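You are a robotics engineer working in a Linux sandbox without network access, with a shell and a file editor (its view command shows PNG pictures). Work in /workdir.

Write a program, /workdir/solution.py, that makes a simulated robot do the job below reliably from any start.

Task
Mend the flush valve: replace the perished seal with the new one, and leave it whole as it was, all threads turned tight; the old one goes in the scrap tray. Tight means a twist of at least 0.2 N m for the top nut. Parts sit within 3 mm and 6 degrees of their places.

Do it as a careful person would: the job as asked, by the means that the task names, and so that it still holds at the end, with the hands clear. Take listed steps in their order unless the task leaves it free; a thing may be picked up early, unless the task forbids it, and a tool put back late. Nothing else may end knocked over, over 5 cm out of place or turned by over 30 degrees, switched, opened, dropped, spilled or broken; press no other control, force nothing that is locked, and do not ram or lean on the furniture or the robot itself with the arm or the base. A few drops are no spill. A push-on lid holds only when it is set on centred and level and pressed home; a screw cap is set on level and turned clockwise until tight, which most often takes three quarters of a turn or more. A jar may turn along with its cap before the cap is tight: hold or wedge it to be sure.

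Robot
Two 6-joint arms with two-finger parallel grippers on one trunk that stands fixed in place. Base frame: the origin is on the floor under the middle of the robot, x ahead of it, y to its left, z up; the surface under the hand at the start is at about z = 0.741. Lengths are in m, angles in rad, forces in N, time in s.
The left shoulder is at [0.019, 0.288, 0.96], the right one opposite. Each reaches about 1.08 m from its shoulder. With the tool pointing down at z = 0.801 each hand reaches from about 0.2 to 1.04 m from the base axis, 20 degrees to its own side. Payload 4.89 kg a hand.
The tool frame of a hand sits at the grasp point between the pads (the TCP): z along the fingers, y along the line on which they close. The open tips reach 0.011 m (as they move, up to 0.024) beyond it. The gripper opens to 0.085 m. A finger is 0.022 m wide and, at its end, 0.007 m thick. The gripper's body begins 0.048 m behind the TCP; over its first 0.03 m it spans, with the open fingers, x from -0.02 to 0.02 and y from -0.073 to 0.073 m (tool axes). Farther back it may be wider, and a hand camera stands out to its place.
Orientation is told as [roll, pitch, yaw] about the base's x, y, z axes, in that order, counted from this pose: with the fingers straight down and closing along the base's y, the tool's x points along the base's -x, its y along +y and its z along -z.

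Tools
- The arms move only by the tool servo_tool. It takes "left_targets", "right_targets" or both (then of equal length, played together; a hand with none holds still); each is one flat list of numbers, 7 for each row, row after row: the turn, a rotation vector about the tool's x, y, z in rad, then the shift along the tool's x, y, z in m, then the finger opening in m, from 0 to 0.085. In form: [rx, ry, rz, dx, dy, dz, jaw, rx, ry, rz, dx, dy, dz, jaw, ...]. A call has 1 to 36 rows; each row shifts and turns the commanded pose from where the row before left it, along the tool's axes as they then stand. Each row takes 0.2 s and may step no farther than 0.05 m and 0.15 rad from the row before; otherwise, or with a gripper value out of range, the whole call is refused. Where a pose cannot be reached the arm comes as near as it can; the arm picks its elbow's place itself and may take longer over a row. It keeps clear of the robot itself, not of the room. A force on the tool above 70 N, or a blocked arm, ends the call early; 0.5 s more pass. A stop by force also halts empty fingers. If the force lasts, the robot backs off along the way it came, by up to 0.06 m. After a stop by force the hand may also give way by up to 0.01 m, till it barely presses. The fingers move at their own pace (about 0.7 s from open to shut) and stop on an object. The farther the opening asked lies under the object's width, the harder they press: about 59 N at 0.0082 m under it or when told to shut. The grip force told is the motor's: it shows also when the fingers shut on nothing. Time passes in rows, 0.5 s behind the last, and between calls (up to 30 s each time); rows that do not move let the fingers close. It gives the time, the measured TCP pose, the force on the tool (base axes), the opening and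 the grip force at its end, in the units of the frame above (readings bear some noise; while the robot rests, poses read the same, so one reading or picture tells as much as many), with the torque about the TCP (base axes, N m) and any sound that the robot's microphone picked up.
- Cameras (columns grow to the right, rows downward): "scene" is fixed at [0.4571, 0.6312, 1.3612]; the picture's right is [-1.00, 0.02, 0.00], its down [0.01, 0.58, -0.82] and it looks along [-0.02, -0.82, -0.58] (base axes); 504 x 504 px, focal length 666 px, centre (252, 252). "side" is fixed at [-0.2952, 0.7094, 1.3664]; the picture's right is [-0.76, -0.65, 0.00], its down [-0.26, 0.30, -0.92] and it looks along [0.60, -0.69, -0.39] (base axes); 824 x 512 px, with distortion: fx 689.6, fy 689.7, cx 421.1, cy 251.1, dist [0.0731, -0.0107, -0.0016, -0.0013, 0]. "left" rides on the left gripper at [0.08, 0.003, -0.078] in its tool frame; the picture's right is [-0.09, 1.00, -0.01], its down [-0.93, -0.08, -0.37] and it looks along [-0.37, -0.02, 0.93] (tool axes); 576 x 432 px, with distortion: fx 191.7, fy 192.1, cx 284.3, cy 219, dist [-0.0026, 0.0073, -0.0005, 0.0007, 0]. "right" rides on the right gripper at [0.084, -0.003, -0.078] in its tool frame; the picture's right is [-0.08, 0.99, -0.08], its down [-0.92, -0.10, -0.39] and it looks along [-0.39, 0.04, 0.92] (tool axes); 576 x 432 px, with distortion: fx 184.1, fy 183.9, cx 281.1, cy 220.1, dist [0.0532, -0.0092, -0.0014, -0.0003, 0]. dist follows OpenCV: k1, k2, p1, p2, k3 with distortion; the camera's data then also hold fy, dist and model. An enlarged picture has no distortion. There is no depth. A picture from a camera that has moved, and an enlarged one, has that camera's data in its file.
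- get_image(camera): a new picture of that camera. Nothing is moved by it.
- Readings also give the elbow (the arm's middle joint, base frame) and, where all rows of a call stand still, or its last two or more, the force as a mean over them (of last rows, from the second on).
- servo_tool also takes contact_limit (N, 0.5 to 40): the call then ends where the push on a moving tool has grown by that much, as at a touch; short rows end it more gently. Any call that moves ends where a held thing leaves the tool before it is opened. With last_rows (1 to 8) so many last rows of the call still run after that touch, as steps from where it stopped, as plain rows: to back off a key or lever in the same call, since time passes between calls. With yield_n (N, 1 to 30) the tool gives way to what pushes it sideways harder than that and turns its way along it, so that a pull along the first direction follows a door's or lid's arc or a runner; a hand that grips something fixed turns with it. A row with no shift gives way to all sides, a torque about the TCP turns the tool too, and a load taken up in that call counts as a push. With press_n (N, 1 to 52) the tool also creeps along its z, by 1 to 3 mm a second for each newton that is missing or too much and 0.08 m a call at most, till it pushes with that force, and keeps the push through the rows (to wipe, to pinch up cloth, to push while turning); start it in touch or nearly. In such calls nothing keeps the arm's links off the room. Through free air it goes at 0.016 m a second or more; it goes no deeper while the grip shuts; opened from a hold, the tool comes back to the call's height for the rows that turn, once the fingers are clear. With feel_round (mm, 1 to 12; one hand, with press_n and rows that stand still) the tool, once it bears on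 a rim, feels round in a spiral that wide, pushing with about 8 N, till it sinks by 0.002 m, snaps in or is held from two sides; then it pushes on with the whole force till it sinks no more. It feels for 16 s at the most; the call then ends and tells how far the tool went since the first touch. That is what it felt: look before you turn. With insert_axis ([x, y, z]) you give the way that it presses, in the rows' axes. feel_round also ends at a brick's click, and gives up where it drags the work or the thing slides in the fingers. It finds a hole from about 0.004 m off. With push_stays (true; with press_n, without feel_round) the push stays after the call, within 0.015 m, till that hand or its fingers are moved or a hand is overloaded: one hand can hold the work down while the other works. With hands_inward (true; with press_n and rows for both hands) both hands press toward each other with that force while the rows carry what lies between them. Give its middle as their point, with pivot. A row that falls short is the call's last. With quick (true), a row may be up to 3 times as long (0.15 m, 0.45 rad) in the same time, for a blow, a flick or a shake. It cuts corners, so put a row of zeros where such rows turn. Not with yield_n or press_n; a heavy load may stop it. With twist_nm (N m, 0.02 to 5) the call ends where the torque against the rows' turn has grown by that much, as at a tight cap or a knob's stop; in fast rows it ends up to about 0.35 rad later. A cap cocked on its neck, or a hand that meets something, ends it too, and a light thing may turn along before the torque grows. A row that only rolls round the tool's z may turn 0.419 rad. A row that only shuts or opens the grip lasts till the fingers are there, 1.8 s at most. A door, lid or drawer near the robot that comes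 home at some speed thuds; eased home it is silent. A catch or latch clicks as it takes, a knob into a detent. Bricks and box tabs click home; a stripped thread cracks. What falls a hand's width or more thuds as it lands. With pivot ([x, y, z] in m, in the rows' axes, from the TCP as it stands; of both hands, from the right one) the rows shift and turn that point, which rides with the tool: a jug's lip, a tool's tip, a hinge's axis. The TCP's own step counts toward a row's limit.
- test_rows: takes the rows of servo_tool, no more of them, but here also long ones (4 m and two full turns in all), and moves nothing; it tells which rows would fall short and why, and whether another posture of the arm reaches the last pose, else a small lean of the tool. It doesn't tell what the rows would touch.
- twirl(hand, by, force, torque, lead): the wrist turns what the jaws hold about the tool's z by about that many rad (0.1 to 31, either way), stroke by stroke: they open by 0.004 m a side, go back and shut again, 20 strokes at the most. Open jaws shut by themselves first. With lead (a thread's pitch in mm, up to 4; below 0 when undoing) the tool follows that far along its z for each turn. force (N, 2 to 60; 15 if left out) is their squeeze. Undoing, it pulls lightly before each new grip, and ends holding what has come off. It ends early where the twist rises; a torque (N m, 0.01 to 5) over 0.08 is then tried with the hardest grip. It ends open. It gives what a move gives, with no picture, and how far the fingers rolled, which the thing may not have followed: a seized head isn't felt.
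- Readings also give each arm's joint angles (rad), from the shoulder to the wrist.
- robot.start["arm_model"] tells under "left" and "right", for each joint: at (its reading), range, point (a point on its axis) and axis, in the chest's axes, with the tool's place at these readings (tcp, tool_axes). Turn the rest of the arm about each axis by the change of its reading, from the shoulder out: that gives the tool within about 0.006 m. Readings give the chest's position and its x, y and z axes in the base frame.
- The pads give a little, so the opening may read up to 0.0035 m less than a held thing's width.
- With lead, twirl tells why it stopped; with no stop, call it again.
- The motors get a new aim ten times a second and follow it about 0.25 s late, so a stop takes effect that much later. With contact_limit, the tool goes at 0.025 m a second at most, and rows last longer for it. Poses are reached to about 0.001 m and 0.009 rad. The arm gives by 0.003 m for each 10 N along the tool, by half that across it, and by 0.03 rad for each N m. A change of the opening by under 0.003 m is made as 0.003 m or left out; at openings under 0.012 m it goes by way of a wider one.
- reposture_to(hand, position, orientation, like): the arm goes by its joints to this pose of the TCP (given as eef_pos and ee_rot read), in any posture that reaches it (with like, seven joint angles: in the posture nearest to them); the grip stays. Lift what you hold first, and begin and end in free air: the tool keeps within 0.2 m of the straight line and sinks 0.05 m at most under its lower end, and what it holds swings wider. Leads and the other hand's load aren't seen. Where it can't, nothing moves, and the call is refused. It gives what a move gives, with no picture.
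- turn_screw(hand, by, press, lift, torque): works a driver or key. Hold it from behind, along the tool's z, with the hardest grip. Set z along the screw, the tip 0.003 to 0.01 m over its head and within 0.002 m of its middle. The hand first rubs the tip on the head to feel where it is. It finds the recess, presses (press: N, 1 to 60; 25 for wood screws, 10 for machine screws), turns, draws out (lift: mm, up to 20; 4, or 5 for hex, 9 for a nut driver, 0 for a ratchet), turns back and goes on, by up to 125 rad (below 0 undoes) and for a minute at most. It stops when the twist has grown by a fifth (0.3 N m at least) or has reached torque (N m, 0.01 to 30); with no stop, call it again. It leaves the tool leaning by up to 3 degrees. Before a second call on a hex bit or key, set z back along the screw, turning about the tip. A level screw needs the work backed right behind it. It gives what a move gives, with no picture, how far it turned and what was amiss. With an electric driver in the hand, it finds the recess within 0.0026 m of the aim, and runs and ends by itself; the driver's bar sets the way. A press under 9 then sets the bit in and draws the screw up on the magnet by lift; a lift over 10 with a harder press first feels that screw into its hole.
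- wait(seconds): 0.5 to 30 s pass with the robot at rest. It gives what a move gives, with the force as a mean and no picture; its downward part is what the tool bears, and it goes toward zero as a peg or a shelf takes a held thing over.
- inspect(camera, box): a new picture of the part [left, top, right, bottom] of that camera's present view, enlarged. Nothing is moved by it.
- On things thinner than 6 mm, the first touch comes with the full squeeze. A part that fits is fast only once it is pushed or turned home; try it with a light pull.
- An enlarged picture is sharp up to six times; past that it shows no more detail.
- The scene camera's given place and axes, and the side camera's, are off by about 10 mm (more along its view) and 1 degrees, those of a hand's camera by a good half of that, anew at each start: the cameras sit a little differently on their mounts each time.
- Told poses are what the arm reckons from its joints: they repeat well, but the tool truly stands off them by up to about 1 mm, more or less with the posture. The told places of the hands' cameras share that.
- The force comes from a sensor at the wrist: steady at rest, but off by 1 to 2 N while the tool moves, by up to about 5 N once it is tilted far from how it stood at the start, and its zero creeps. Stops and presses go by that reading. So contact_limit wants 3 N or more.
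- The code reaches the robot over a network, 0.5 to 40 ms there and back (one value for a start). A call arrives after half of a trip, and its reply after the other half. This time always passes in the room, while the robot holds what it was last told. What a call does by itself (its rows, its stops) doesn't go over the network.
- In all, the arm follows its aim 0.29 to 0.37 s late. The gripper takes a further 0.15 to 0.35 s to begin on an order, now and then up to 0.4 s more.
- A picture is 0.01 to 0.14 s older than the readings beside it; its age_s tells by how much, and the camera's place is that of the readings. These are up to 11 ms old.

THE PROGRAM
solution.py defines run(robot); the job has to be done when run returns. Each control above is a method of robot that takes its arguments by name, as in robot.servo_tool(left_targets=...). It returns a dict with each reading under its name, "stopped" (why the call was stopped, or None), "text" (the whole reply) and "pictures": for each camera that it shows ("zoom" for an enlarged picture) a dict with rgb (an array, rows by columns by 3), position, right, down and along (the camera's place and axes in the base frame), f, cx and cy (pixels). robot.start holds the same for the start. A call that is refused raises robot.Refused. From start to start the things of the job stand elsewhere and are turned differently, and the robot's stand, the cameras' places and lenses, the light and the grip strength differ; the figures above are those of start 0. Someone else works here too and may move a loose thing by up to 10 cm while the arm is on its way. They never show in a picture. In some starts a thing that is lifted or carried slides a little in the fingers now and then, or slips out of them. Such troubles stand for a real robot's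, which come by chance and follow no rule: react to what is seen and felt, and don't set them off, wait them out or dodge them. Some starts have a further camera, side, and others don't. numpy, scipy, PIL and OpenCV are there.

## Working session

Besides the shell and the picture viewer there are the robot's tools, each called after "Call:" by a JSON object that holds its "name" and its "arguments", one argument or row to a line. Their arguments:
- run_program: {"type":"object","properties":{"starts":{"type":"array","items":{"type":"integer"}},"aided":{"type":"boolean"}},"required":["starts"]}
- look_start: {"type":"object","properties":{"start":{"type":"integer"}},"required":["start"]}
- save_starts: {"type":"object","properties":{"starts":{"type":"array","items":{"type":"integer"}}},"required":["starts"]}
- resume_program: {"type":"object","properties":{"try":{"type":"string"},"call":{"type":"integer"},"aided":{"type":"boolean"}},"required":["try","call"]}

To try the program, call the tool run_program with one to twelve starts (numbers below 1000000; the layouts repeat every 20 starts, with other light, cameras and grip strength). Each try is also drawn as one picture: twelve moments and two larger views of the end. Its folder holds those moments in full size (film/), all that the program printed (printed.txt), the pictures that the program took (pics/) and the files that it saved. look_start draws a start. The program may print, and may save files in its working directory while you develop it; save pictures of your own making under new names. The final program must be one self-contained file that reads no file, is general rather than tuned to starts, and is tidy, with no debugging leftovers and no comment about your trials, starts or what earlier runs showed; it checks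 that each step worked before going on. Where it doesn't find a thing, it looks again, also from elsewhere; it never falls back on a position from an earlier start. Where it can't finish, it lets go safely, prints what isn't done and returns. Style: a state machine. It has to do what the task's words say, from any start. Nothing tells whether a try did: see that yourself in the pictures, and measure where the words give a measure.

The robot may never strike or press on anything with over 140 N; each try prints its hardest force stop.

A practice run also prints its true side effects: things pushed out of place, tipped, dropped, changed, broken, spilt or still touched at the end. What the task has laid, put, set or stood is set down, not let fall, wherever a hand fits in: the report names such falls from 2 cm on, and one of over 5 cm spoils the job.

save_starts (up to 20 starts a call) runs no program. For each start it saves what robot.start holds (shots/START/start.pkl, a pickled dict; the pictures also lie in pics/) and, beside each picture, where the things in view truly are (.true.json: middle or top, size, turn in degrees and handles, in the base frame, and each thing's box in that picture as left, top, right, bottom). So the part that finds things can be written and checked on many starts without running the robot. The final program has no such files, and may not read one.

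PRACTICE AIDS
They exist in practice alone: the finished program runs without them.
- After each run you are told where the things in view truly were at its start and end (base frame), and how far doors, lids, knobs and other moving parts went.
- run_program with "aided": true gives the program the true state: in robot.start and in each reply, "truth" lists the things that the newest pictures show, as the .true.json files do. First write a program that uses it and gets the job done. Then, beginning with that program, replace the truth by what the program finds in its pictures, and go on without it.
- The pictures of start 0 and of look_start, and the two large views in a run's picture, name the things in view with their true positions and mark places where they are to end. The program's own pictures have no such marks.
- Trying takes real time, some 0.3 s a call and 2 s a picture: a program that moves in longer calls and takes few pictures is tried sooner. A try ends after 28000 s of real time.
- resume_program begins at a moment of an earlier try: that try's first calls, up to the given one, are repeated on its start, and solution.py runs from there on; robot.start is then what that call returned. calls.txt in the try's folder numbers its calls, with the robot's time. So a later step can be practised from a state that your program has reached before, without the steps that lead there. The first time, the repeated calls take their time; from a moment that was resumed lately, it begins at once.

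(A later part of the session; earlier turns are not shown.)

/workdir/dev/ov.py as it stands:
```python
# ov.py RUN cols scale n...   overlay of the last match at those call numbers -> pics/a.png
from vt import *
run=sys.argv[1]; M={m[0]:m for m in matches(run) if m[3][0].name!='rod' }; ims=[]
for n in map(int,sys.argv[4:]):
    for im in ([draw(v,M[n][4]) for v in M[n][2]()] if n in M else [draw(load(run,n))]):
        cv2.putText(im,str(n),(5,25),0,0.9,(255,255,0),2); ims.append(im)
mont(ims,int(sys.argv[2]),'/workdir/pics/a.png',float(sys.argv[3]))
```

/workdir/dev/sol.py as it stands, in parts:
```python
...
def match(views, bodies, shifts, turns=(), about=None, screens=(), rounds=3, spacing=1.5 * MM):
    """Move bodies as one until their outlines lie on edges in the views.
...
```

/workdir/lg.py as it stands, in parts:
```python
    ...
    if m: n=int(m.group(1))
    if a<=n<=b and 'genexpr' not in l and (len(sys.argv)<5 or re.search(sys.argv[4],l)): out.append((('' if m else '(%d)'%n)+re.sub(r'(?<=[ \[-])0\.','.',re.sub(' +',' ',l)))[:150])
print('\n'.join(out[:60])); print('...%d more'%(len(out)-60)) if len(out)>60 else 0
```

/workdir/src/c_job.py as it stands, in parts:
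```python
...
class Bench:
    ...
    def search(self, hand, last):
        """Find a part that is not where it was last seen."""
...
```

Call:
{"name": "run_program", "arguments": {
  "starts": [0,1,2,8,12,18],
  "aided": true
}}

```text
start 0: the program ran to its end; ended at 510 s after 354 calls; force stops 0; side effects: none; picture: runs/014_start0/film.png
truly, at the start (base frame, m): new seal middle [0.483, 0.136, 0.767], turned -55.0 degrees; lift tube middle [0.443, -0.064, 0.811], turned -89.0 degrees; valve float middle [0.443, -0.064, 0.797], turned -89.0 degrees; valve housing middle [0.443, -0.064, 0.812], turned -89.0 degrees; top nut middle [0.443, -0.064, 0.873], turned 70.0 degrees; perished seal middle [0.443, -0.064, 0.776], turned -89.0 degrees; scrap top [0.452, -0.252, 0.757], turned -71.0 degrees; scrap tray middle [0.452, -0.252, 0.766], turned -71.0 degrees; valve leaflet middle [0.777, -0.138, 0.874], turned -72.0 degrees; fire extinguisher middle [0.631, -0.616, 0.908], turned -179.0 degrees; flush valve base middle [0.443, -0.064, 0.813], turned -89.0 degrees; yellow t-shirt middle [0.62, 0.372, 0.769], its own corners (two of the hem, then the upper outer ends) [[0.557, 0.389, 0.743], [0.587, 0.302, 0.743], [0.618, 0.276, 0.742], [0.575, 0.454, 0.742]], the middle of its top edge [0.72, 0.352, 0.743], 20% lying open; valve board middle [0.405, -0.065, 0.753], turned -89.0 degrees
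truly, at the end (base frame, m): new seal middle [0.443, -0.064, 0.777], turned -54.0 degrees; lift tube middle [0.443, -0.064, 0.811], turned -75.0 degrees; valve float middle [0.443, -0.064, 0.797], turned -75.0 degrees; valve housing middle [0.443, -0.064, 0.812], turned -89.0 degrees; top nut middle [0.443, -0.064, 0.872], turned -101.0 degrees; perished seal middle [0.454, -0.25, 0.76], turned -74.0 degrees; scrap top [0.452, -0.252, 0.757], turned -71.0 degrees; scrap tray middle [0.452, -0.252, 0.766], turned -71.0 degrees; flush valve base middle [0.443, -0.064, 0.813], turned -90.0 degrees; valve board middle [0.405, -0.065, 0.753], turned -89.0 degrees; fire extinguisher middle [0.631, -0.616, 0.908], turned -179.0 degrees; yellow t-shirt middle [0.62, 0.372, 0.769], its own corners (two of the hem, then the upper outer ends) [[0.557, 0.389, 0.743], [0.587, 0.302, 0.743], [0.618, 0.276, 0.742], [0.575, 0.454, 0.742]], the middle of its top edge [0.72, 0.352, 0.743], 20% lying open
The valve is mended and the old seal is in the scrap tray.

start 1: the program ran to its end; ended at 564 s after 390 calls; force stops 0; side effects: none; picture: runs/014_start1/film.png
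truly, at the start (base frame, m): new seal middle [0.866, 0.204, 0.769], turned -85.0 degrees; lift tube middle [0.824, -0.005, 0.815], turned -89.0 degrees; valve float middle [0.824, -0.005, 0.8], turned -89.0 degrees; valve housing middle [0.824, -0.005, 0.816], turned -89.0 degrees; top nut middle [0.824, -0.005, 0.878], turned -89.0 degrees; perished seal middle [0.824, -0.005, 0.779], turned -89.0 degrees; scrap top [0.865, -0.2, 0.758], turned 33.0 degrees; scrap tray middle [0.865, -0.2, 0.766], turned 33.0 degrees
truly, at the end (base frame, m): new seal middle [0.825, -0.005, 0.779], turned -108.0 degrees; lift tube middle [0.825, -0.006, 0.815], turned -88.0 degrees; valve float middle [0.824, -0.006, 0.8], turned -88.0 degrees; valve housing middle [0.824, -0.006, 0.816], turned -89.0 degrees; top nut middle [0.825, -0.005, 0.878], turned 45.0 degrees; perished seal middle [0.865, -0.199, 0.761], turned -122.0 degrees; scrap top [0.865, -0.2, 0.758], turned 32.0 degrees; scrap tray middle [0.865, -0.2, 0.766], turned 32.0 degrees; yellow t-shirt middle [0.995, 0.433, 0.77], its own corners (two of the hem, then the upper outer ends) [[0.932, 0.45, 0.744], [0.962, 0.363, 0.744], [0.993, 0.337, 0.743], [0.949, 0.514, 0.743]], the middle of its top edge [1.095, 0.415, 0.744], 20% lying open; flush valve base middle [0.825, -0.005, 0.817], turned -90.0 degrees; valve board middle [0.786, -0.006, 0.754], turned -89.0 degrees; fire extinguisher middle [1.018, -0.558, 0.907], turned -179.0 degrees
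The valve is mended and the old seal is in the scrap tray.

start 2: the program ran to its end; ended at 479 s after 350 calls; force stops 0; side effects: none; picture: runs/014_start2/film.png
truly, at the start (base frame, m): new seal middle [0.561, 0.224, 0.765], turned -101.0 degrees; lift tube middle [0.53, 0.014, 0.812], turned -87.0 degrees; valve float middle [0.53, 0.014, 0.797], turned -87.0 degrees; valve housing middle [0.53, 0.014, 0.813], turned -87.0 degrees; top nut middle [0.53, 0.014, 0.877], turned -4.0 degrees; perished seal middle [0.53, 0.014, 0.775], turned -87.0 degrees; scrap top [0.568, -0.19, 0.754], turned 175.0 degrees; valve leaflet middle [0.77, 0.024, 0.87], turned -92.0 degrees; flush valve base middle [0.53, 0.014, 0.814], turned -87.0 degrees; scrap tray middle [0.568, -0.19, 0.762], turned 175.0 degrees; yellow t-shirt middle [0.689, 0.457, 0.765], its own corners (two of the hem, then the upper outer ends) [[0.626, 0.472, 0.739], [0.658, 0.386, 0.739], [0.69, 0.36, 0.738], [0.641, 0.537, 0.738]], the middle of its top edge [0.79, 0.441, 0.739], 20% lying open; valve board middle [0.491, 0.012, 0.75], turned -87.0 degrees
truly, at the end (base frame, m): new seal middle [0.53, 0.014, 0.775], turned -103.0 degrees; lift tube middle [0.53, 0.014, 0.812], turned -86.0 degrees; valve float middle [0.531, 0.014, 0.797], turned -86.0 degrees; valve housing middle [0.53, 0.015, 0.813], turned -88.0 degrees; top nut middle [0.53, 0.014, 0.877], turned -90.0 degrees; perished seal middle [0.567, -0.19, 0.757], turned -121.0 degrees; scrap top [0.568, -0.191, 0.754], turned 175.0 degrees; scrap tray middle [0.568, -0.191, 0.762], turned 175.0 degrees; yellow t-shirt middle [0.689, 0.457, 0.765], its own corners (two of the hem, then the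 upper outer ends) [[0.626, 0.472, 0.739], [0.658, 0.386, 0.739], [0.69, 0.36, 0.738], [0.641, 0.537, 0.738]], the middle of its top edge [0.79, 0.441, 0.739], 20% lying open; flush valve base middle [0.53, 0.014, 0.814], turned -88.0 degrees; valve board middle [0.491, 0.012, 0.75], turned -87.0 degrees; fire extinguisher middle [0.736, -0.53, 0.905], turned -177.0 degrees
The valve is mended and the old seal is in the scrap tray.

start 8: the program ran to its end; ended at 524 s after 368 calls; force stops 0; side effects: none; picture: runs/014_start8/film.png
truly, at the start (base frame, m): new seal middle [0.477, 0.111, 0.771], turned -99.0 degrees; lift tube middle [0.425, -0.084, 0.814], turned -92.0 degrees; valve float middle [0.425, -0.084, 0.8], turned -92.0 degrees; valve housing middle [0.425, -0.084, 0.815], turned -92.0 degrees; top nut middle [0.425, -0.084, 0.874], turned -92.0 degrees; perished seal middle [0.425, -0.084, 0.78], turned -92.0 degrees; scrap top [0.455, -0.283, 0.761], turned 2.0 degrees; valve leaflet middle [0.738, -0.217, 0.877], turned -102.0 degrees; scrap tray middle [0.455, -0.283, 0.769], turned 2.0 degrees; fire extinguisher middle [0.586, -0.646, 0.911], turned 178.0 degrees; flush valve base middle [0.425, -0.084, 0.816], turned -92.0 degrees; yellow t-shirt middle [0.625, 0.342, 0.772], its own corners (two of the hem, then the upper outer ends) [[0.563, 0.363, 0.746], [0.588, 0.274, 0.746], [0.618, 0.246, 0.746], [0.585, 0.426, 0.746]], the middle of its top edge [0.724, 0.318, 0.746], 20% lying open; valve board middle [0.388, -0.083, 0.756], turned -92.0 degrees
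truly, at the end (base frame, m): new seal middle [0.426, -0.084, 0.78], turned -103.0 degrees; lift tube middle [0.426, -0.085, 0.814], turned -78.0 degrees; valve float middle [0.426, -0.084, 0.8], turned -68.0 degrees; valve housing middle [0.425, -0.084, 0.815], turned -94.0 degrees; top nut middle [0.426, -0.084, 0.874], turned 75.0 degrees; perished seal middle [0.452, -0.284, 0.764], turned -90.0 degrees; scrap top [0.456, -0.283, 0.761], turned 2.0 degrees; scrap tray middle [0.456, -0.283, 0.769], turned 2.0 degrees; flush valve base middle [0.426, -0.084, 0.816], turned -93.0 degrees; valve board middle [0.389, -0.083, 0.756], turned -92.0 degrees; yellow t-shirt middle [0.625, 0.342, 0.772], its own corners (two of the hem, then the upper outer ends) [[0.563, 0.363, 0.746], [0.588, 0.274, 0.746], [0.618, 0.246, 0.746], [0.585, 0.426, 0.746]], the middle of its top edge [0.724, 0.318, 0.746], 20% lying open; fire extinguisher middle [0.586, -0.646, 0.911], turned 178.0 degrees
The valve is mended and the old seal is in the scrap tray.

start 12: the program ran to its end; ended at 480 s after 344 calls; force stops 0; side effects: none; picture: runs/014_start12/film.png
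truly, at the start (base frame, m): new seal middle [0.914, 0.219, 0.759], turned 81.0 degrees; lift tube middle [0.849, 0.028, 0.802], turned -98.0 degrees; valve float middle [0.849, 0.028, 0.788], turned -98.0 degrees; valve housing middle [0.849, 0.028, 0.803], turned -98.0 degrees; top nut middle [0.849, 0.028, 0.864], turned -11.0 degrees; perished seal middle [0.849, 0.028, 0.768], turned -98.0 degrees; scrap top [0.841, -0.172, 0.748], turned 110.0 degrees
truly, at the end (base frame, m): new seal middle [0.85, 0.028, 0.768], turned 69.0 degrees; lift tube middle [0.849, 0.027, 0.802], turned -100.0 degrees; valve float middle [0.849, 0.027, 0.788], turned -98.0 degrees; valve housing middle [0.849, 0.028, 0.803], turned -101.0 degrees; top nut middle [0.849, 0.028, 0.863], turned -140.0 degrees; perished seal middle [0.841, -0.171, 0.751], turned -133.0 degrees; scrap top [0.842, -0.171, 0.748], turned 110.0 degrees; scrap tray middle [0.842, -0.171, 0.756], turned 110.0 degrees; yellow t-shirt middle [1.092, 0.431, 0.76], its own corners (two of the hem, then the upper outer ends) [[1.033, 0.458, 0.734], [1.048, 0.367, 0.734], [1.074, 0.336, 0.733], [1.061, 0.519, 0.733]], the middle of its top edge [1.188, 0.396, 0.734], 20% lying open; flush valve base middle [0.849, 0.028, 0.804], turned -99.0 degrees; fire extinguisher middle [0.949, -0.544, 0.902], turned 172.0 degrees; valve board middle [0.812, 0.033, 0.744], turned -98.0 degrees
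The valve is mended and the old seal is in the scrap tray.

start 18: the program ran to its end; ended at 475 s after 345 calls; force stops 0; side effects: none; picture: runs/014_start18/film.png
truly, at the start (base frame, m): new seal middle [0.527, 0.326, 0.774], turned -88.0 degrees; lift tube middle [0.501, 0.132, 0.818], turned -86.0 degrees; valve float middle [0.501, 0.132, 0.804], turned -86.0 degrees; valve housing middle [0.501, 0.132, 0.818], turned -86.0 degrees; top nut middle [0.501, 0.132, 0.88], turned 45.0 degrees; perished seal middle [0.501, 0.132, 0.783], turned -86.0 degrees; scrap top [0.547, -0.066, 0.763], turned -28.0 degrees; yellow t-shirt middle [0.654, 0.577, 0.775], its own corners (two of the hem, then the upper outer ends) [[0.59, 0.591, 0.749], [0.624, 0.506, 0.749], [0.656, 0.481, 0.749], [0.604, 0.656, 0.749]], the middle of its top edge [0.755, 0.563, 0.749], 20% lying open; scrap tray middle [0.547, -0.066, 0.772], turned -28.0 degrees; flush valve base middle [0.501, 0.132, 0.819], turned -86.0 degrees; valve board middle [0.464, 0.129, 0.759], turned -86.0 degrees; lock of locker twenty-six middle [0.564, 0.819, 0.789], turned to 4.7 degrees (shut 0.0, open 90.0)
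truly, at the end (base frame, m): new seal middle [0.501, 0.132, 0.783], turned -111.0 degrees; lift tube middle [0.501, 0.131, 0.818], turned -87.0 degrees; valve float middle [0.502, 0.131, 0.804], turned -86.0 degrees; valve housing middle [0.5, 0.132, 0.818], turned -89.0 degrees; top nut middle [0.501, 0.132, 0.878], turned 41.0 degrees; perished seal middle [0.547, -0.069, 0.766], turned -121.0 degrees; scrap top [0.547, -0.066, 0.763], turned -28.0 degrees; scrap tray middle [0.547, -0.066, 0.772], turned -28.0 degrees; yellow t-shirt middle [0.654, 0.577, 0.775], its own corners (two of the hem, then the upper outer ends) [[0.59, 0.591, 0.749], [0.624, 0.506, 0.749], [0.656, 0.481, 0.749], [0.604, 0.656, 0.749]], the middle of its top edge [0.755, 0.563, 0.749], 20% lying open; flush valve base middle [0.501, 0.132, 0.819], turned -87.0 degrees; valve board middle [0.464, 0.129, 0.759], turned -86.0 degrees; fire extinguisher middle [0.72, -0.408, 0.915], turned -176.0 degrees
truly, parts that move: lock of locker twenty-six turns from 0 (shut) to 90 (open) degrees: 4.7 at the start, 4.7 to 4.7 on the way, 4.7 at the end
The valve is mended and the old seal is in the scrap tray.
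```

```bash
cd /workdir; cat > dev/sm.py <<'E'
import sys,glob,re,collections
import numpy as np
# sm.py RUNPREFIX : summary of matches over runs
S=collections.defaultdict(list)
for run in sorted(glob.glob('/workdir/runs/%s*'%sys.argv[1])):
    st=''
    for l in open(run+'/log.txt'):
        if l.startswith('=='): st=l.split()[1]
        if 'SETBACK' in l: print(run[14:],st,l.strip()[10:130])
        m=re.match(r'\s+match (\w+) (.*?) sup ([\d.]+) d\[(.*?)\] tilt ([\d.]+) ?(?:ERR\[(.*?)\] ttilt ([\d.]+))?',l)
        if m:
            e=np.array(m.group(6).split(),float) if m.group(6) else np.zeros(3)
            S[(m.group(1),m.group(2))].append((float(m.group(3)),np.hypot(*e[:2]),e[2],abs(float(m.group(5))-float(m.group(7) or 0))))
if len(sys.argv)<3:
  for k,v in sorted(S.items()):
    v=np.array(v); print('%-15s %-10s n%3d sup %.2f %.2f  xy %.1f %.1f z %.1f %.1f tilt %.1f'%(*k,len(v),v[:,0].min(),np.median(v[:,0]),np.median(v[:,1]),v[:,1].max(),v[:,2].min(),v[:,2].max(),v[:,3].max()))
E
python dev/sm.py 014; grep '==' runs/014_start1/log.txt | tr '\n' ' '
```

```text
centred         bare tube  n 48 sup 0.10 0.30  xy 0.8 1.8 z -0.5 2.0 tilt 1.0
check_base      plate      n  6 sup 0.93 0.96  xy 0.9 2.2 z -0.0 1.6 tilt 0.6
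check_seated    housing    n  6 sup 0.71 0.78  xy 0.4 0.7 z -0.8 1.4 tilt 0.7
check_seated    new seal   n  6 sup 0.90 0.95  xy 0.9 1.0 z -0.6 1.5 tilt 0.6
check_seated    nut        n  6 sup 0.75 0.87  xy 0.9 1.3 z -0.5 1.4 tilt 1.6
check_seated    tube       n  6 sup 0.79 0.88  xy 0.5 0.9 z 0.0 2.0 tilt 0.9
measure_valve   nut        n  6 sup 0.63 0.82  xy 0.5 1.0 z 0.1 1.9 tilt 0.0
nut_lifts_off   housing    n  6 sup 0.70 0.77  xy 1.2 3.0 z -1.1 0.8 tilt 0.0
recognise       housing    n 60 sup 0.66 0.89  xy 0.9 2.1 z -1.1 1.5 tilt 0.0
recognise       new seal   n 18 sup 0.62 0.96  xy 0.7 1.5 z -0.2 2.6 tilt 0.0
recognise       nut        n 48 sup 0.77 0.97  xy 1.0 2.3 z -2.0 1.7 tilt 0.0
recognise       old seal   n 36 sup 0.80 0.95  xy 1.3 6.8 z -8.4 1.8 tilt 0.0
recognise       tube       n 60 sup 0.76 0.87  xy 0.9 1.5 z -0.5 1.8 tilt 0.0
review_load     housing    n 15 sup 0.66 0.78  xy 0.8 1.5 z -1.1 1.1 tilt 0.9
review_load     new seal   n  6 sup 0.76 0.98  xy 0.9 1.5 z -0.5 1.5 tilt 0.6
review_load     nut        n 12 sup 0.87 0.98  xy 0.9 2.3 z -0.7 1.4 tilt 1.0
review_load     old seal   n  6 sup 1.00 1.00  xy 1.1 2.2 z -0.8 1.0 tilt 0.6
review_load     tube       n 12 sup 0.89 0.94  xy 0.6 1.2 z -0.5 1.6 tilt 1.0
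see_rod_top     plate      n 24 sup 0.76 0.93  xy 0.7 1.7 z -0.4 1.5 tilt 0.0
see_rod_top     rod end    n 24 sup 0.59 0.93  xy 0.7 1.6 z -0.4 1.5 tilt 0.0
== find_valve t0 real 0 == measure_valve t0 real 8 == survey_board t42 real 62 == unscrew_nut t51 real 75 == park_nut t179 real 468 == park_housing t194 real 496 == park_tube t219 real 544 == pull_seal t244 real 599 == scrap_seal t323 real 908 == fit_seal t340 real 943 == fit_tube t372 real 1026 == fit_housing t404 real 1103 == start_nut t435 real 1161 == tighten_nut t472 real 1254 == inspect t555 real 1506 == end t564 real 1518 
```

View /workdir/runs/014_start8/film.png

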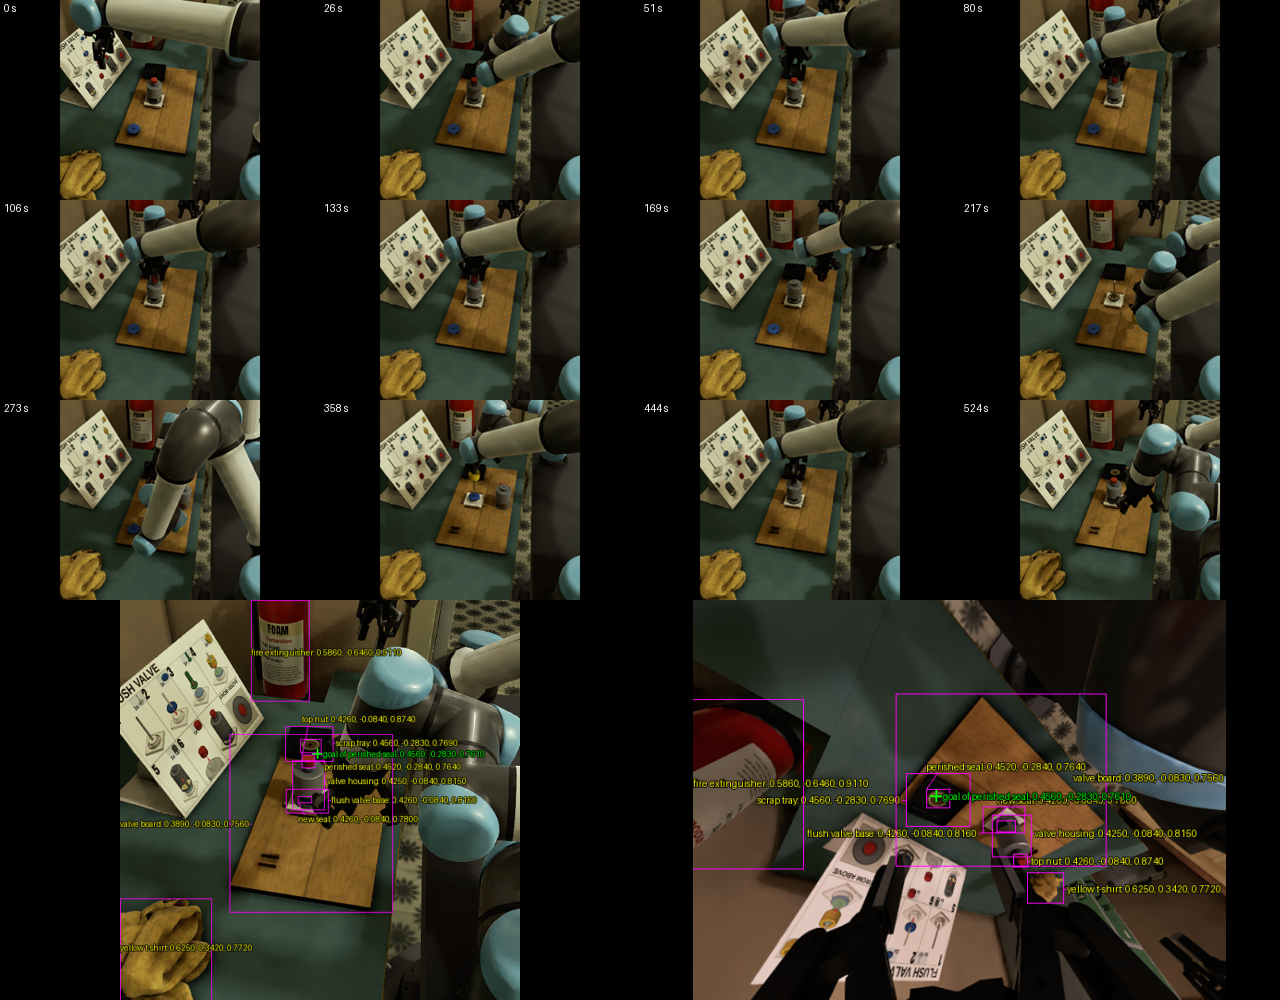

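```bash
cd /workdir && cat > dev/ph.py <<'E'
import sys,glob,re
# ph.py RUN state [regex] [maxlines]
run=sorted(glob.glob('/workdir/runs/%s'%sys.argv[1]))[-1]; on=False; out=[]; n=0
for l in open(run+'/log.txt').read().split('\n'):
    m=re.match(r'(\d+) ',l)
    if m: n=int(m.group(1))
    if l.startswith('==') and 'recover' not in l: on=bool(re.search(sys.argv[2],l))
    if on and not re.match(r'\d+ pic \w+ ?$',l) and (len(sys.argv)<4 or re.search(sys.argv[3],l)): out.append((('' if m else '(%d)'%n)+re.sub(r'(?<=[ \[-])0\.','.',re.sub(' +',' ',l)))[:140])
k=int(sys.argv[4]) if len(sys.argv)>4 else 50
print('\n'.join(out[:k] if k>0 else out[k:])); print('...%d more'%(len(out)-abs(k))) if len(out)>abs(k) else 0
E
python dev/ph.py 014_start1 pull_seal '^\d' | cut -c1-110; python dev/ph.py 014_start1 tighten '^\d' -16 | cut -c1-140
```

```text
172 l make_room/stand_by t246 [715.3 291.4 1026.2] F[1.6 -.4 -.2] M-.04 g32.8 
174 r approach/travel t250 [823.4 -10.5 830.5] F[-.8 -1.6 .8] M-.05 g72.4 
176 r approach/settle t251 [821.9 -10.8 831.5] F[-1.3 -1.8 1.2] M-.10 g72.4 
177 r approach/settle t252 [821.8 -10.8 831.5] F[-1.2 -1.9 1.4] M-.08 g72.4 
178 r approach/feel t255 [822.2 -10.9 791.9] F[-1.6 -1.6 .8] M-.11 g72.4 
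180 r approach/settle t256 [822.1 -11.0 791.8] F[-1.6 -1.8 .7] M-.11 g72.4 
181 r approach/settle t257 [822.6 -12.6 791.7] F[-.9 -1.4 1.1] M-.06 g72.4 
182 r shut/set_jaw t258 [822.5 -12.6 790.8] F[-1.2 -1.6 1.4] M-.07 g53.2 
183 l hold_rod/travel t261 [814.4 54.8 879.6] F[3.6 .2 1.7] M-.37 g22.0 
184 l hold_rod/settle t262 [815.0 54.3 878.9] F[3.6 .4 1.9] M-.32 g22.0 
185 l hold_rod/settle t264 [814.3 55.0 878.8] F[3.6 .2 1.8] M-.34 g22.0 
186 l hold_rod/feel t266 [821.0 9.7 879.4] F[3.3 1.0 1.8] M-.31 g22.0 
187 l hold_rod/settle t267 [821.4 11.1 878.9] F[3.4 .9 1.4] M-.33 g22.0 
188 l hold_rod/settle t268 [821.0 10.0 879.4] F[3.1 .6 1.5] M-.27 g22.0 
189 l shut/set_jaw t270 [821.2 10.1 879.6] F[4.2 .9 1.6] M-.35 g7.6 
190 l press/lift t272 [821.6 10.0 879.2] F[1.9 .9 18.4] M-.26 g7.6 
191 l press/lift t273 [821.5 10.1 879.1] F[1.2 .9 23.9] M-.27 g7.6 
192 r slide_seal/lift t274 [822.2 -12.3 791.0] F[4.1 -1.1 -13.3] M-.13 g53.2 
193 r slide_seal/lift t276 [822.2 -11.0 801.4] F[-1.3 -2.6 -19.8] M-.08 g53.2 {ed seal [824 -5 789] y-89 t0}
194 l press/lift t277 [822.4 10.6 878.9] F[4.2 .6 27.9] M-.32 g7.6 
195 r slide_seal/lift t280 [822.5 -12.1 859.8] F[-2.5 -1.4 -19.1] M-.09 g53.2 {ed seal [824 -6 847] y-89 t0}
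196 r press/lift t281 [822.5 -12.1 859.8] F[-6.1 -1.4 -6.4] M-.10 g53.2 
197 r press/lift t282 [822.5 -12.2 859.8] F[-6.8 -1.5 -2.8] M-.09 g53.2 
198 r press/lift t284 [822.5 -12.2 859.8] F[-7.5 -1.7 .4] M-.07 g53.2 
199 l press/lift t285 [822.4 10.5 878.9] F[8.0 .5 10.2] M-.23 g7.6 
200 l press/lift t287 [822.4 10.5 879.0] F[9.0 .6 4.6] M-.20 g7.6 
201 l press/lift t288 [822.4 10.4 879.0] F[9.2 .6 2.6] M-.21 g7.6 
202 l let_go/set_jaw t290 [823.4 11.1 878.9] F[6.0 .9 .9] M-.28 g22.4 {ve base [826 -5 817] y-89 t1}
203 l pull_seal/release_rod t291 [814.7 54.4 878.9] F[3.4 .1 1.5] M-.32 g22.4 {ed seal [826 -5 848] y-89 t1}
204 l hold_rod/travel t293 [814.7 54.2 804.6] F[3.2 .8 1.6] M-.25 g22.4 
205 l hold_rod/settle t294 [815.0 55.5 804.9] F[3.0 .6 1.4] M-.28 g22.4 
206 l hold_rod/settle t295 [814.3 54.2 804.0] F[3.6 .9 2.0] M-.34 g22.4 
207 l hold_rod/feel t298 [820.6 9.6 804.1] F[3.5 1.2 1.5] M-.32 g22.4 
208 l hold_rod/settle t299 [822.3 10.4 804.8] F[3.2 .7 1.7] M-.28 g22.4 
209 l hold_rod/settle t300 [821.0 10.3 805.0] F[3.0 1.0 1.6] M-.28 g22.4 
210 l shut/set_jaw t301 [821.9 10.4 804.2] F[6.7 .6 1.2] M-.27 g7.6 
211 l press/lift t303 [822.4 10.3 803.5] F[5.4 .6 14.8] M-.12 g7.6 {ed seal [824 -6 847] y-89 t1}
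212 l press/lift t305 [822.5 10.3 803.5] F[3.8 .6 22.5] M-.19 g7.6 
213 l press/lift t306 [822.5 10.4 803.5] F[3.0 .7 25.9] M-.18 g7.6 
214 r slide_seal/lift t307 [822.6 -12.4 859.7] F[1.3 .7 -7.7] M-.08 g52.8 
215 r slide_seal/lift t309 [822.2 -12.8 860.9] F[2.0 .0 -19.3] M-.09 g52.8 {ed seal [824 -7 849] y-89 t0}
216 l press/lift t310 [822.4 10.1 803.4] F[-.5 -.4 29.4] M-.32 g7.6 
217 r slide_seal/lift t312 [821.9 -12.1 872.1] F[-.9 -2.8 -20.2] M-.12 g52.8 {ed seal [824 -6 860] y-89 t0}
218 r slide_seal/lift t314 [822.0 -12.8 907.0] F[-1.0 -2.2 -.0] M-.08 g52.8 {ed seal [824 -6 894] y-89 t0}
219 l press/lift t315 [822.4 10.4 803.3] F[4.9 1.1 9.8] M-.18 g7.6 
220 l press/lift t316 [821.9 10.3 803.6] F[4.9 .2 6.2] M-.21 g7.6 {ve base [824 -6 817] y-88 t0}
221 l press/lift t318 [821.4 10.6 803.6] F[4.2 .0 4.0] M-.24 g7.6 
222 l let_go/set_jaw t319 [821.3 10.6 802.5] F[3.6 .5 2.0] M-.30 g22.4 
223 l pull_seal/release_rod t320 [814.0 54.7 802.1] F[3.6 .3 1.3] M-.31 g22.4 
224 l pull_seal/travel t323 [755.7 93.3 945.5] F[3.2 1.3 .2] M-.25 g22.4 
366 l regrip_nut/settle t532 [823.4 -4.8 898.0] F[.3 -.1 -.4] M0.00 g39.6 
367 l shut/set_jaw t533 [823.6 -4.6 898.1] F[.8 .3 .1] M0.02 g28.8 
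368 l turn_nut/roll t536 [822.9 -5.0 896.8] F[.3 .0 .2] M0.03 g28.8 {top nut [824 -5 878] y-100 t0}
369 l let_go/set_jaw t537 [822.9 -5.1 896.8] F[.4 -.1 .2] M0.00 g40.5 
370 l regrip_nut/roll t540 [822.9 -5.0 896.9] F[.4 -.2 -.2] M-.01 g40.5 
371 l regrip_nut/settle t542 [823.7 -5.7 896.9] F[.1 -.4 -.3] M0.00 g40.5 
372 l regrip_nut/settle t543 [824.2 -5.1 897.8] F[.1 -.5 -.1] M0.01 g40.5 
373 l shut/set_jaw t544 [824.2 -5.2 897.7] F[.3 -.5 -.2] M0.02 g28.4 
374 l turn_nut/roll t547 [824.1 -4.8 897.0] F[1.3 -.3 .0] M-.17 g28.4 TWIST {top nut [825 -5 878] y58 t0}
375 l turn_nut/roll t548 [824.2 -4.8 897.0] F[.8 -.1 .2] M0.10 g28.4 
376 l turn_nut/roll t549 [824.2 -4.8 897.0] F[.7 -.5 .4] M0.21 g28.4 {top nut [825 -5 878] y53 t0}
377 l turn_nut/roll t550 [824.3 -4.8 897.0] F[.4 -.4 .2] M0.30 g28.4 {top nut [825 -5 878] y50 t0}
378 l turn_nut/roll t551 [824.3 -4.8 897.0] F[.4 -.2 .3] M0.35 g28.4 {top nut [825 -5 878] y47 t0}
379 l turn_nut/roll t552 [824.3 -4.8 897.0] F[.4 -.2 -.3] M0.40 g28.4 
380 l let_go/set_jaw t554 [824.3 -4.8 896.9] F[.3 -.3 -.2] M0.00 g40.0 
381 l leave/lift t555 [823.9 -4.5 947.6] F[.1 -.1 -.1] M0.01 g40.0 
...29 more
```

```bash
cd /workdir && python - <<'E'
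import glob,re,numpy as np
for run in sorted(glob.glob('runs/014*')):
    st=''
    for l in open(run+'/log.txt'):
        if l.startswith('=='): st=l.split()[1]
        m=re.match(r'\s+match (\w+) (.*?) sup ([\d.]+) d\[(.*?)\]',l)
        if m and np.abs(np.array(m.group(4).split(),float)).max()>2.6 and st not in('survey_board',): print(run[9:],st,l.strip()[6:110])
E
grep -c lower_over_rod runs/014*/log.txt; python dev/ph.py 014_start8 'park_tube|fit_tube' '\{|lower' | cut -c1-150;  python dev/ph.py 014_start8 'scrap_seal' 'match|tray|feel|let_go' | cut -c1-150
```

```text
start0 scrap_seal recognise old seal sup 0.96 d[3.6 3.7 -6.8] tilt 0.0 ERR[2.9 3.4 -7.0] ttilt 0
start1 start_nut review_load nut sup 0.91 d[0.0 -1.0 -6.6] tilt 0.8 ERR[0.1 -0.1 1.1] ttilt 0
start12 scrap_seal recognise old seal sup 0.92 d[3.2 1.6 -9.0] tilt 0.0 ERR[5.5 3.1 -8.3] ttilt 0
start18 scrap_seal recognise old seal sup 0.86 d[3.6 3.6 -6.8] tilt 0.0 ERR[3.7 3.0 -5.6] ttilt 0
start8 scrap_seal recognise old seal sup 0.80 d[1.6 3.0 -6.6] tilt 0.0 ERR[4.0 3.5 -7.6] ttilt 0
runs/014_start0/log.txt:6
runs/014_start1/log.txt:2
runs/014_start12/log.txt:2
runs/014_start18/log.txt:2
runs/014_start2/log.txt:2
runs/014_start8/log.txt:2
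152 l lift_off/lift t214 [420.6 -81.4 958.8] F[.0 -.4 -1.0] M0.00 g20.3 {ft tube [424 -84 925] y-92 t0} {e float [424 -85 911] y-92 t0}
154 l set_down/travel t217 [302.8 71.3 866.5] F[.2 -.6 -.7] M0.01 g20.3 {ft tube [306 68 833] y-92 t0} {e float [306 68 819] y-92 t0}
156 l set_down/settle t218 [301.5 71.0 861.5] F[.2 -.1 -.4] M-.01 g20.3 {ft tube [305 68 828] y-93 t1} {e float [305 67 814] y-93 t1}
158 l set_down/feel t222 [302.7 71.7 821.9] F[.1 -.4 .4] M0.01 g20.3 TOUCH {ft tube [306 69 788] y-92 t1} {e float [306 69 774] y-92 t1}
254 l lift_off/lift t352 [303.6 70.8 959.0] F[.2 .1 -.9] M-.04 g20.3 {ft tube [307 68 925] y-92 t0} {e float [306 68 912] y-92 t0}
256 l offer/travel t354 [421.5 -84.2 958.1] F[.5 -.4 -.6] M-.02 g20.3 {ft tube [425 -86 924] y-72 t1} {e float [425 -86 911] y-72 t1}
260 l offer/settle t357 [422.6 -82.8 948.4] F[-.7 -.1 -.2] M0.01 g20.3 {ft tube [426 -84 915] y-72 t0} {e float [425 -85 901] y-72 t0}
262 l lower_over_rod/feel t364 [422.1 -83.1 847.8] F[-.2 -.9 .6] M0.03 g20.3 TOUCH {ft tube [425 -85 814] y-71 t0} {e float [425 -85 800] y-
(207) tray ('[453.8 -283.6 756.2]', 'ERR[-1.2 -.6]')
(210) match review_load old seal sup 1.00 d[.9 -.3 .1] tilt .4 ERR[.3 .6 -.8] ttilt 0
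212 r set_down/feel t299 [453.8 -288.2 784.9] F[.0 1.8 .1] M-.07 g50.3 TOUCH {ed seal [454 -284 772] y-90 t0}
213 r let_go/set_jaw t300 [453.7 -288.2 784.9] F[-.6 1.7 -.7] M-.04 g62.0 {ed seal [452 -284 764] y-90 t0}
(217) tray ('[453.8 -283.6 756.2]', 'ERR[-2.2 -.6]')
(218) match recognise old seal sup .80 d[1.6 3.0 -6.6] tilt .0 ERR[4.0 3.5 -7.6] ttilt 0
```

```bash
cd /workdir && python dev/ph.py 014_start0 'fit_tube|fit_housing' 'offer|lower|review|rod|pillars|==' | cut -c1-150; python dev/ph.py 014_start1 'start_nut' '\{|review|turn_nut|lifts' | cut -c1-150;  python dev/ph.py 014_start8 'fit_housing|start_nut|tighten' 'tube|float' | cut -c1-150; python dev/ov.py 014_start8 2 0.7 218 210
```

```text
(228)== fit_tube t315 real 796
240 l offer/travel t332 [439.9 -62.6 956.1] F[-.1 .6 -.9] M-.05 g20.5 {ft tube [443 -64 922] y-74 t0} {e float [443 -63 908] y-74 t0}
241 r offer/travel t335 [378.9 -200.9 943.2] F[-.1 1.1 -.2] M-.13 g63.7 
(243) match review_load tube sup .97 d[-.3 .6 .4] tilt .2 ERR[-.1 .4 .3] ttilt 0
(243) match see_rod_top plate sup .94 d[-.1 -.5 .0] tilt .0 ERR[-.7 .1 -.1] ttilt 0
(243) match see_rod_top rod end sup 1.00 d[.3 .5 .0] tilt .0 ERR[-.5 .5 -.1] ttilt 0
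244 l offer/settle t336 [439.9 -62.5 946.6] F[-.3 .9 -.7] M-.04 g20.5 {ft tube [443 -64 913] y-74 t0} {e float [443 -63 899] y-74 t0}
245 l lower_over_rod/feel t341 [440.8 -63.1 845.1] F[-.2 .6 .8] M-.02 g20.5 TOUCH {ft tube [444 -65 811] y-74 t0} {e float [444 -64 797] y-7
(249)== fit_housing t344 real 870
260 l offer/travel t362 [442.4 -64.6 966.1] F[.1 1.0 -1.3] M-.02 g68.8 {housing [442 -64 943] y-89 t0}
261 r offer/travel t364 [379.6 -200.9 943.2] F[-.2 1.1 -.3] M-.13 g63.7 
(263) match review_load housing sup .77 d[-.6 -.3 -.0] tilt .5 ERR[-.4 -.2 -.7] ttilt 0
(263) match see_rod_top plate sup 1.00 d[.4 -.3 .0] tilt .0 ERR[-.3 .2 -.1] ttilt 0
(263) match see_rod_top rod end sup .75 d[.4 .8 .0] tilt .0 ERR[.2 1.0 -.1] ttilt 0
264 l offer/settle t365 [443.5 -64.9 956.4] F[-.5 .9 -1.0] M-.02 g68.8 {housing [443 -64 933] y-89 t0}
265 l offer/settle t366 [444.9 -64.8 955.4] F[-.7 .9 -1.5] M-.02 g68.8 
(266) pillars -44.9 -89.0
267 l lower_over_rod/feel t372 [444.6 -64.9 848.5] F[.2 1.1 -.1] M-.05 g68.8 TOUCH {housing [444 -64 825] y-89 t0}
268 l lower_over_rod/lift t373 [444.6 -64.9 851.5] F[.1 1.0 -1.3] M-.03 g68.8 {housing [444 -64 828] y-89 t0}
269 l lower_over_rod/settle t374 [445.7 -64.8 851.5] F[-1.0 .7 -1.0] M-.02 g68.8 
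270 l lower_over_rod/settle t375 [446.4 -63.9 851.3] F[-1.5 -.2 -1.0] M0.00 g68.8 {housing [446 -63 828] y-89 t0}
271 l lower_over_rod/feel t377 [445.6 -64.8 836.1] F[-2.4 .5 .5] M-.03 g68.8 TOUCH {housing [445 -64 813] y-89 t0}
(275) pillars -42.4 -88.0
321 l lift_off/lift t451 [669.7 -33.3 924.2] F[.2 .1 -.2] M0.00 g28.0 {top nut [670 -34 898] y-83 t0}
323 l offer/travel t454 [822.8 -4.2 925.0] F[.2 -.2 .4] M0.00 g28.0 {top nut [823 -5 899] y-83 t0}
(326) match review_load nut sup .91 d[.0 -1.0 -6.6] tilt .8 ERR[.1 -.1 1.1] ttilt 0
327 l offer/settle t457 [823.5 -5.2 920.6] F[.1 -.4 .6] M0.01 g28.0 {top nut [825 -5 895] y-83 t1}
330 l start_nut/roll t463 [823.6 -6.4 920.8] F[.1 .0 .0] M0.00 g28.0 {top nut [824 -6 895] y83 t1}
331 l start_nut/feel t464 [823.4 -6.3 911.1] F[.7 -.4 1.2] M0.00 g28.0 TOUCH {top nut [823 -6 885] y83 t1}
333 l turn_nut/roll t469 [824.4 -5.6 910.1] F[-.3 .1 4.9] M0.02 g28.0 {top nut [824 -6 884] y146 t1}
334 l nut_lifts_off/lift t470 [824.5 -5.8 910.2] F[-1.1 .9 -.8] M0.01 g28.0 
335 l nut_lifts_off/lift t471 [824.3 -5.9 913.2] F[-.8 .4 -3.0] M-.02 g28.0 {ew seal [825 -6 782] y-107 t0} {ft tube [825 -7 818] y-87 t0} {
336 l start_nut/nut_lifts_off t472 [825.0 -6.0 909.8] F[-.6 2.0 3.2] M-.01 g28.0 {ew seal [825 -6 779] y-107 t0} {ft tube [825 -6 815] y-87 
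309 l start_nut/feel t425 [424.5 -84.4 899.7] F[.8 -.2 -.2] M0.01 g27.7 TOUCH {ft tube [425 -85 814] y-77 t0} {e float [426 -85 800] y-67 t0
```

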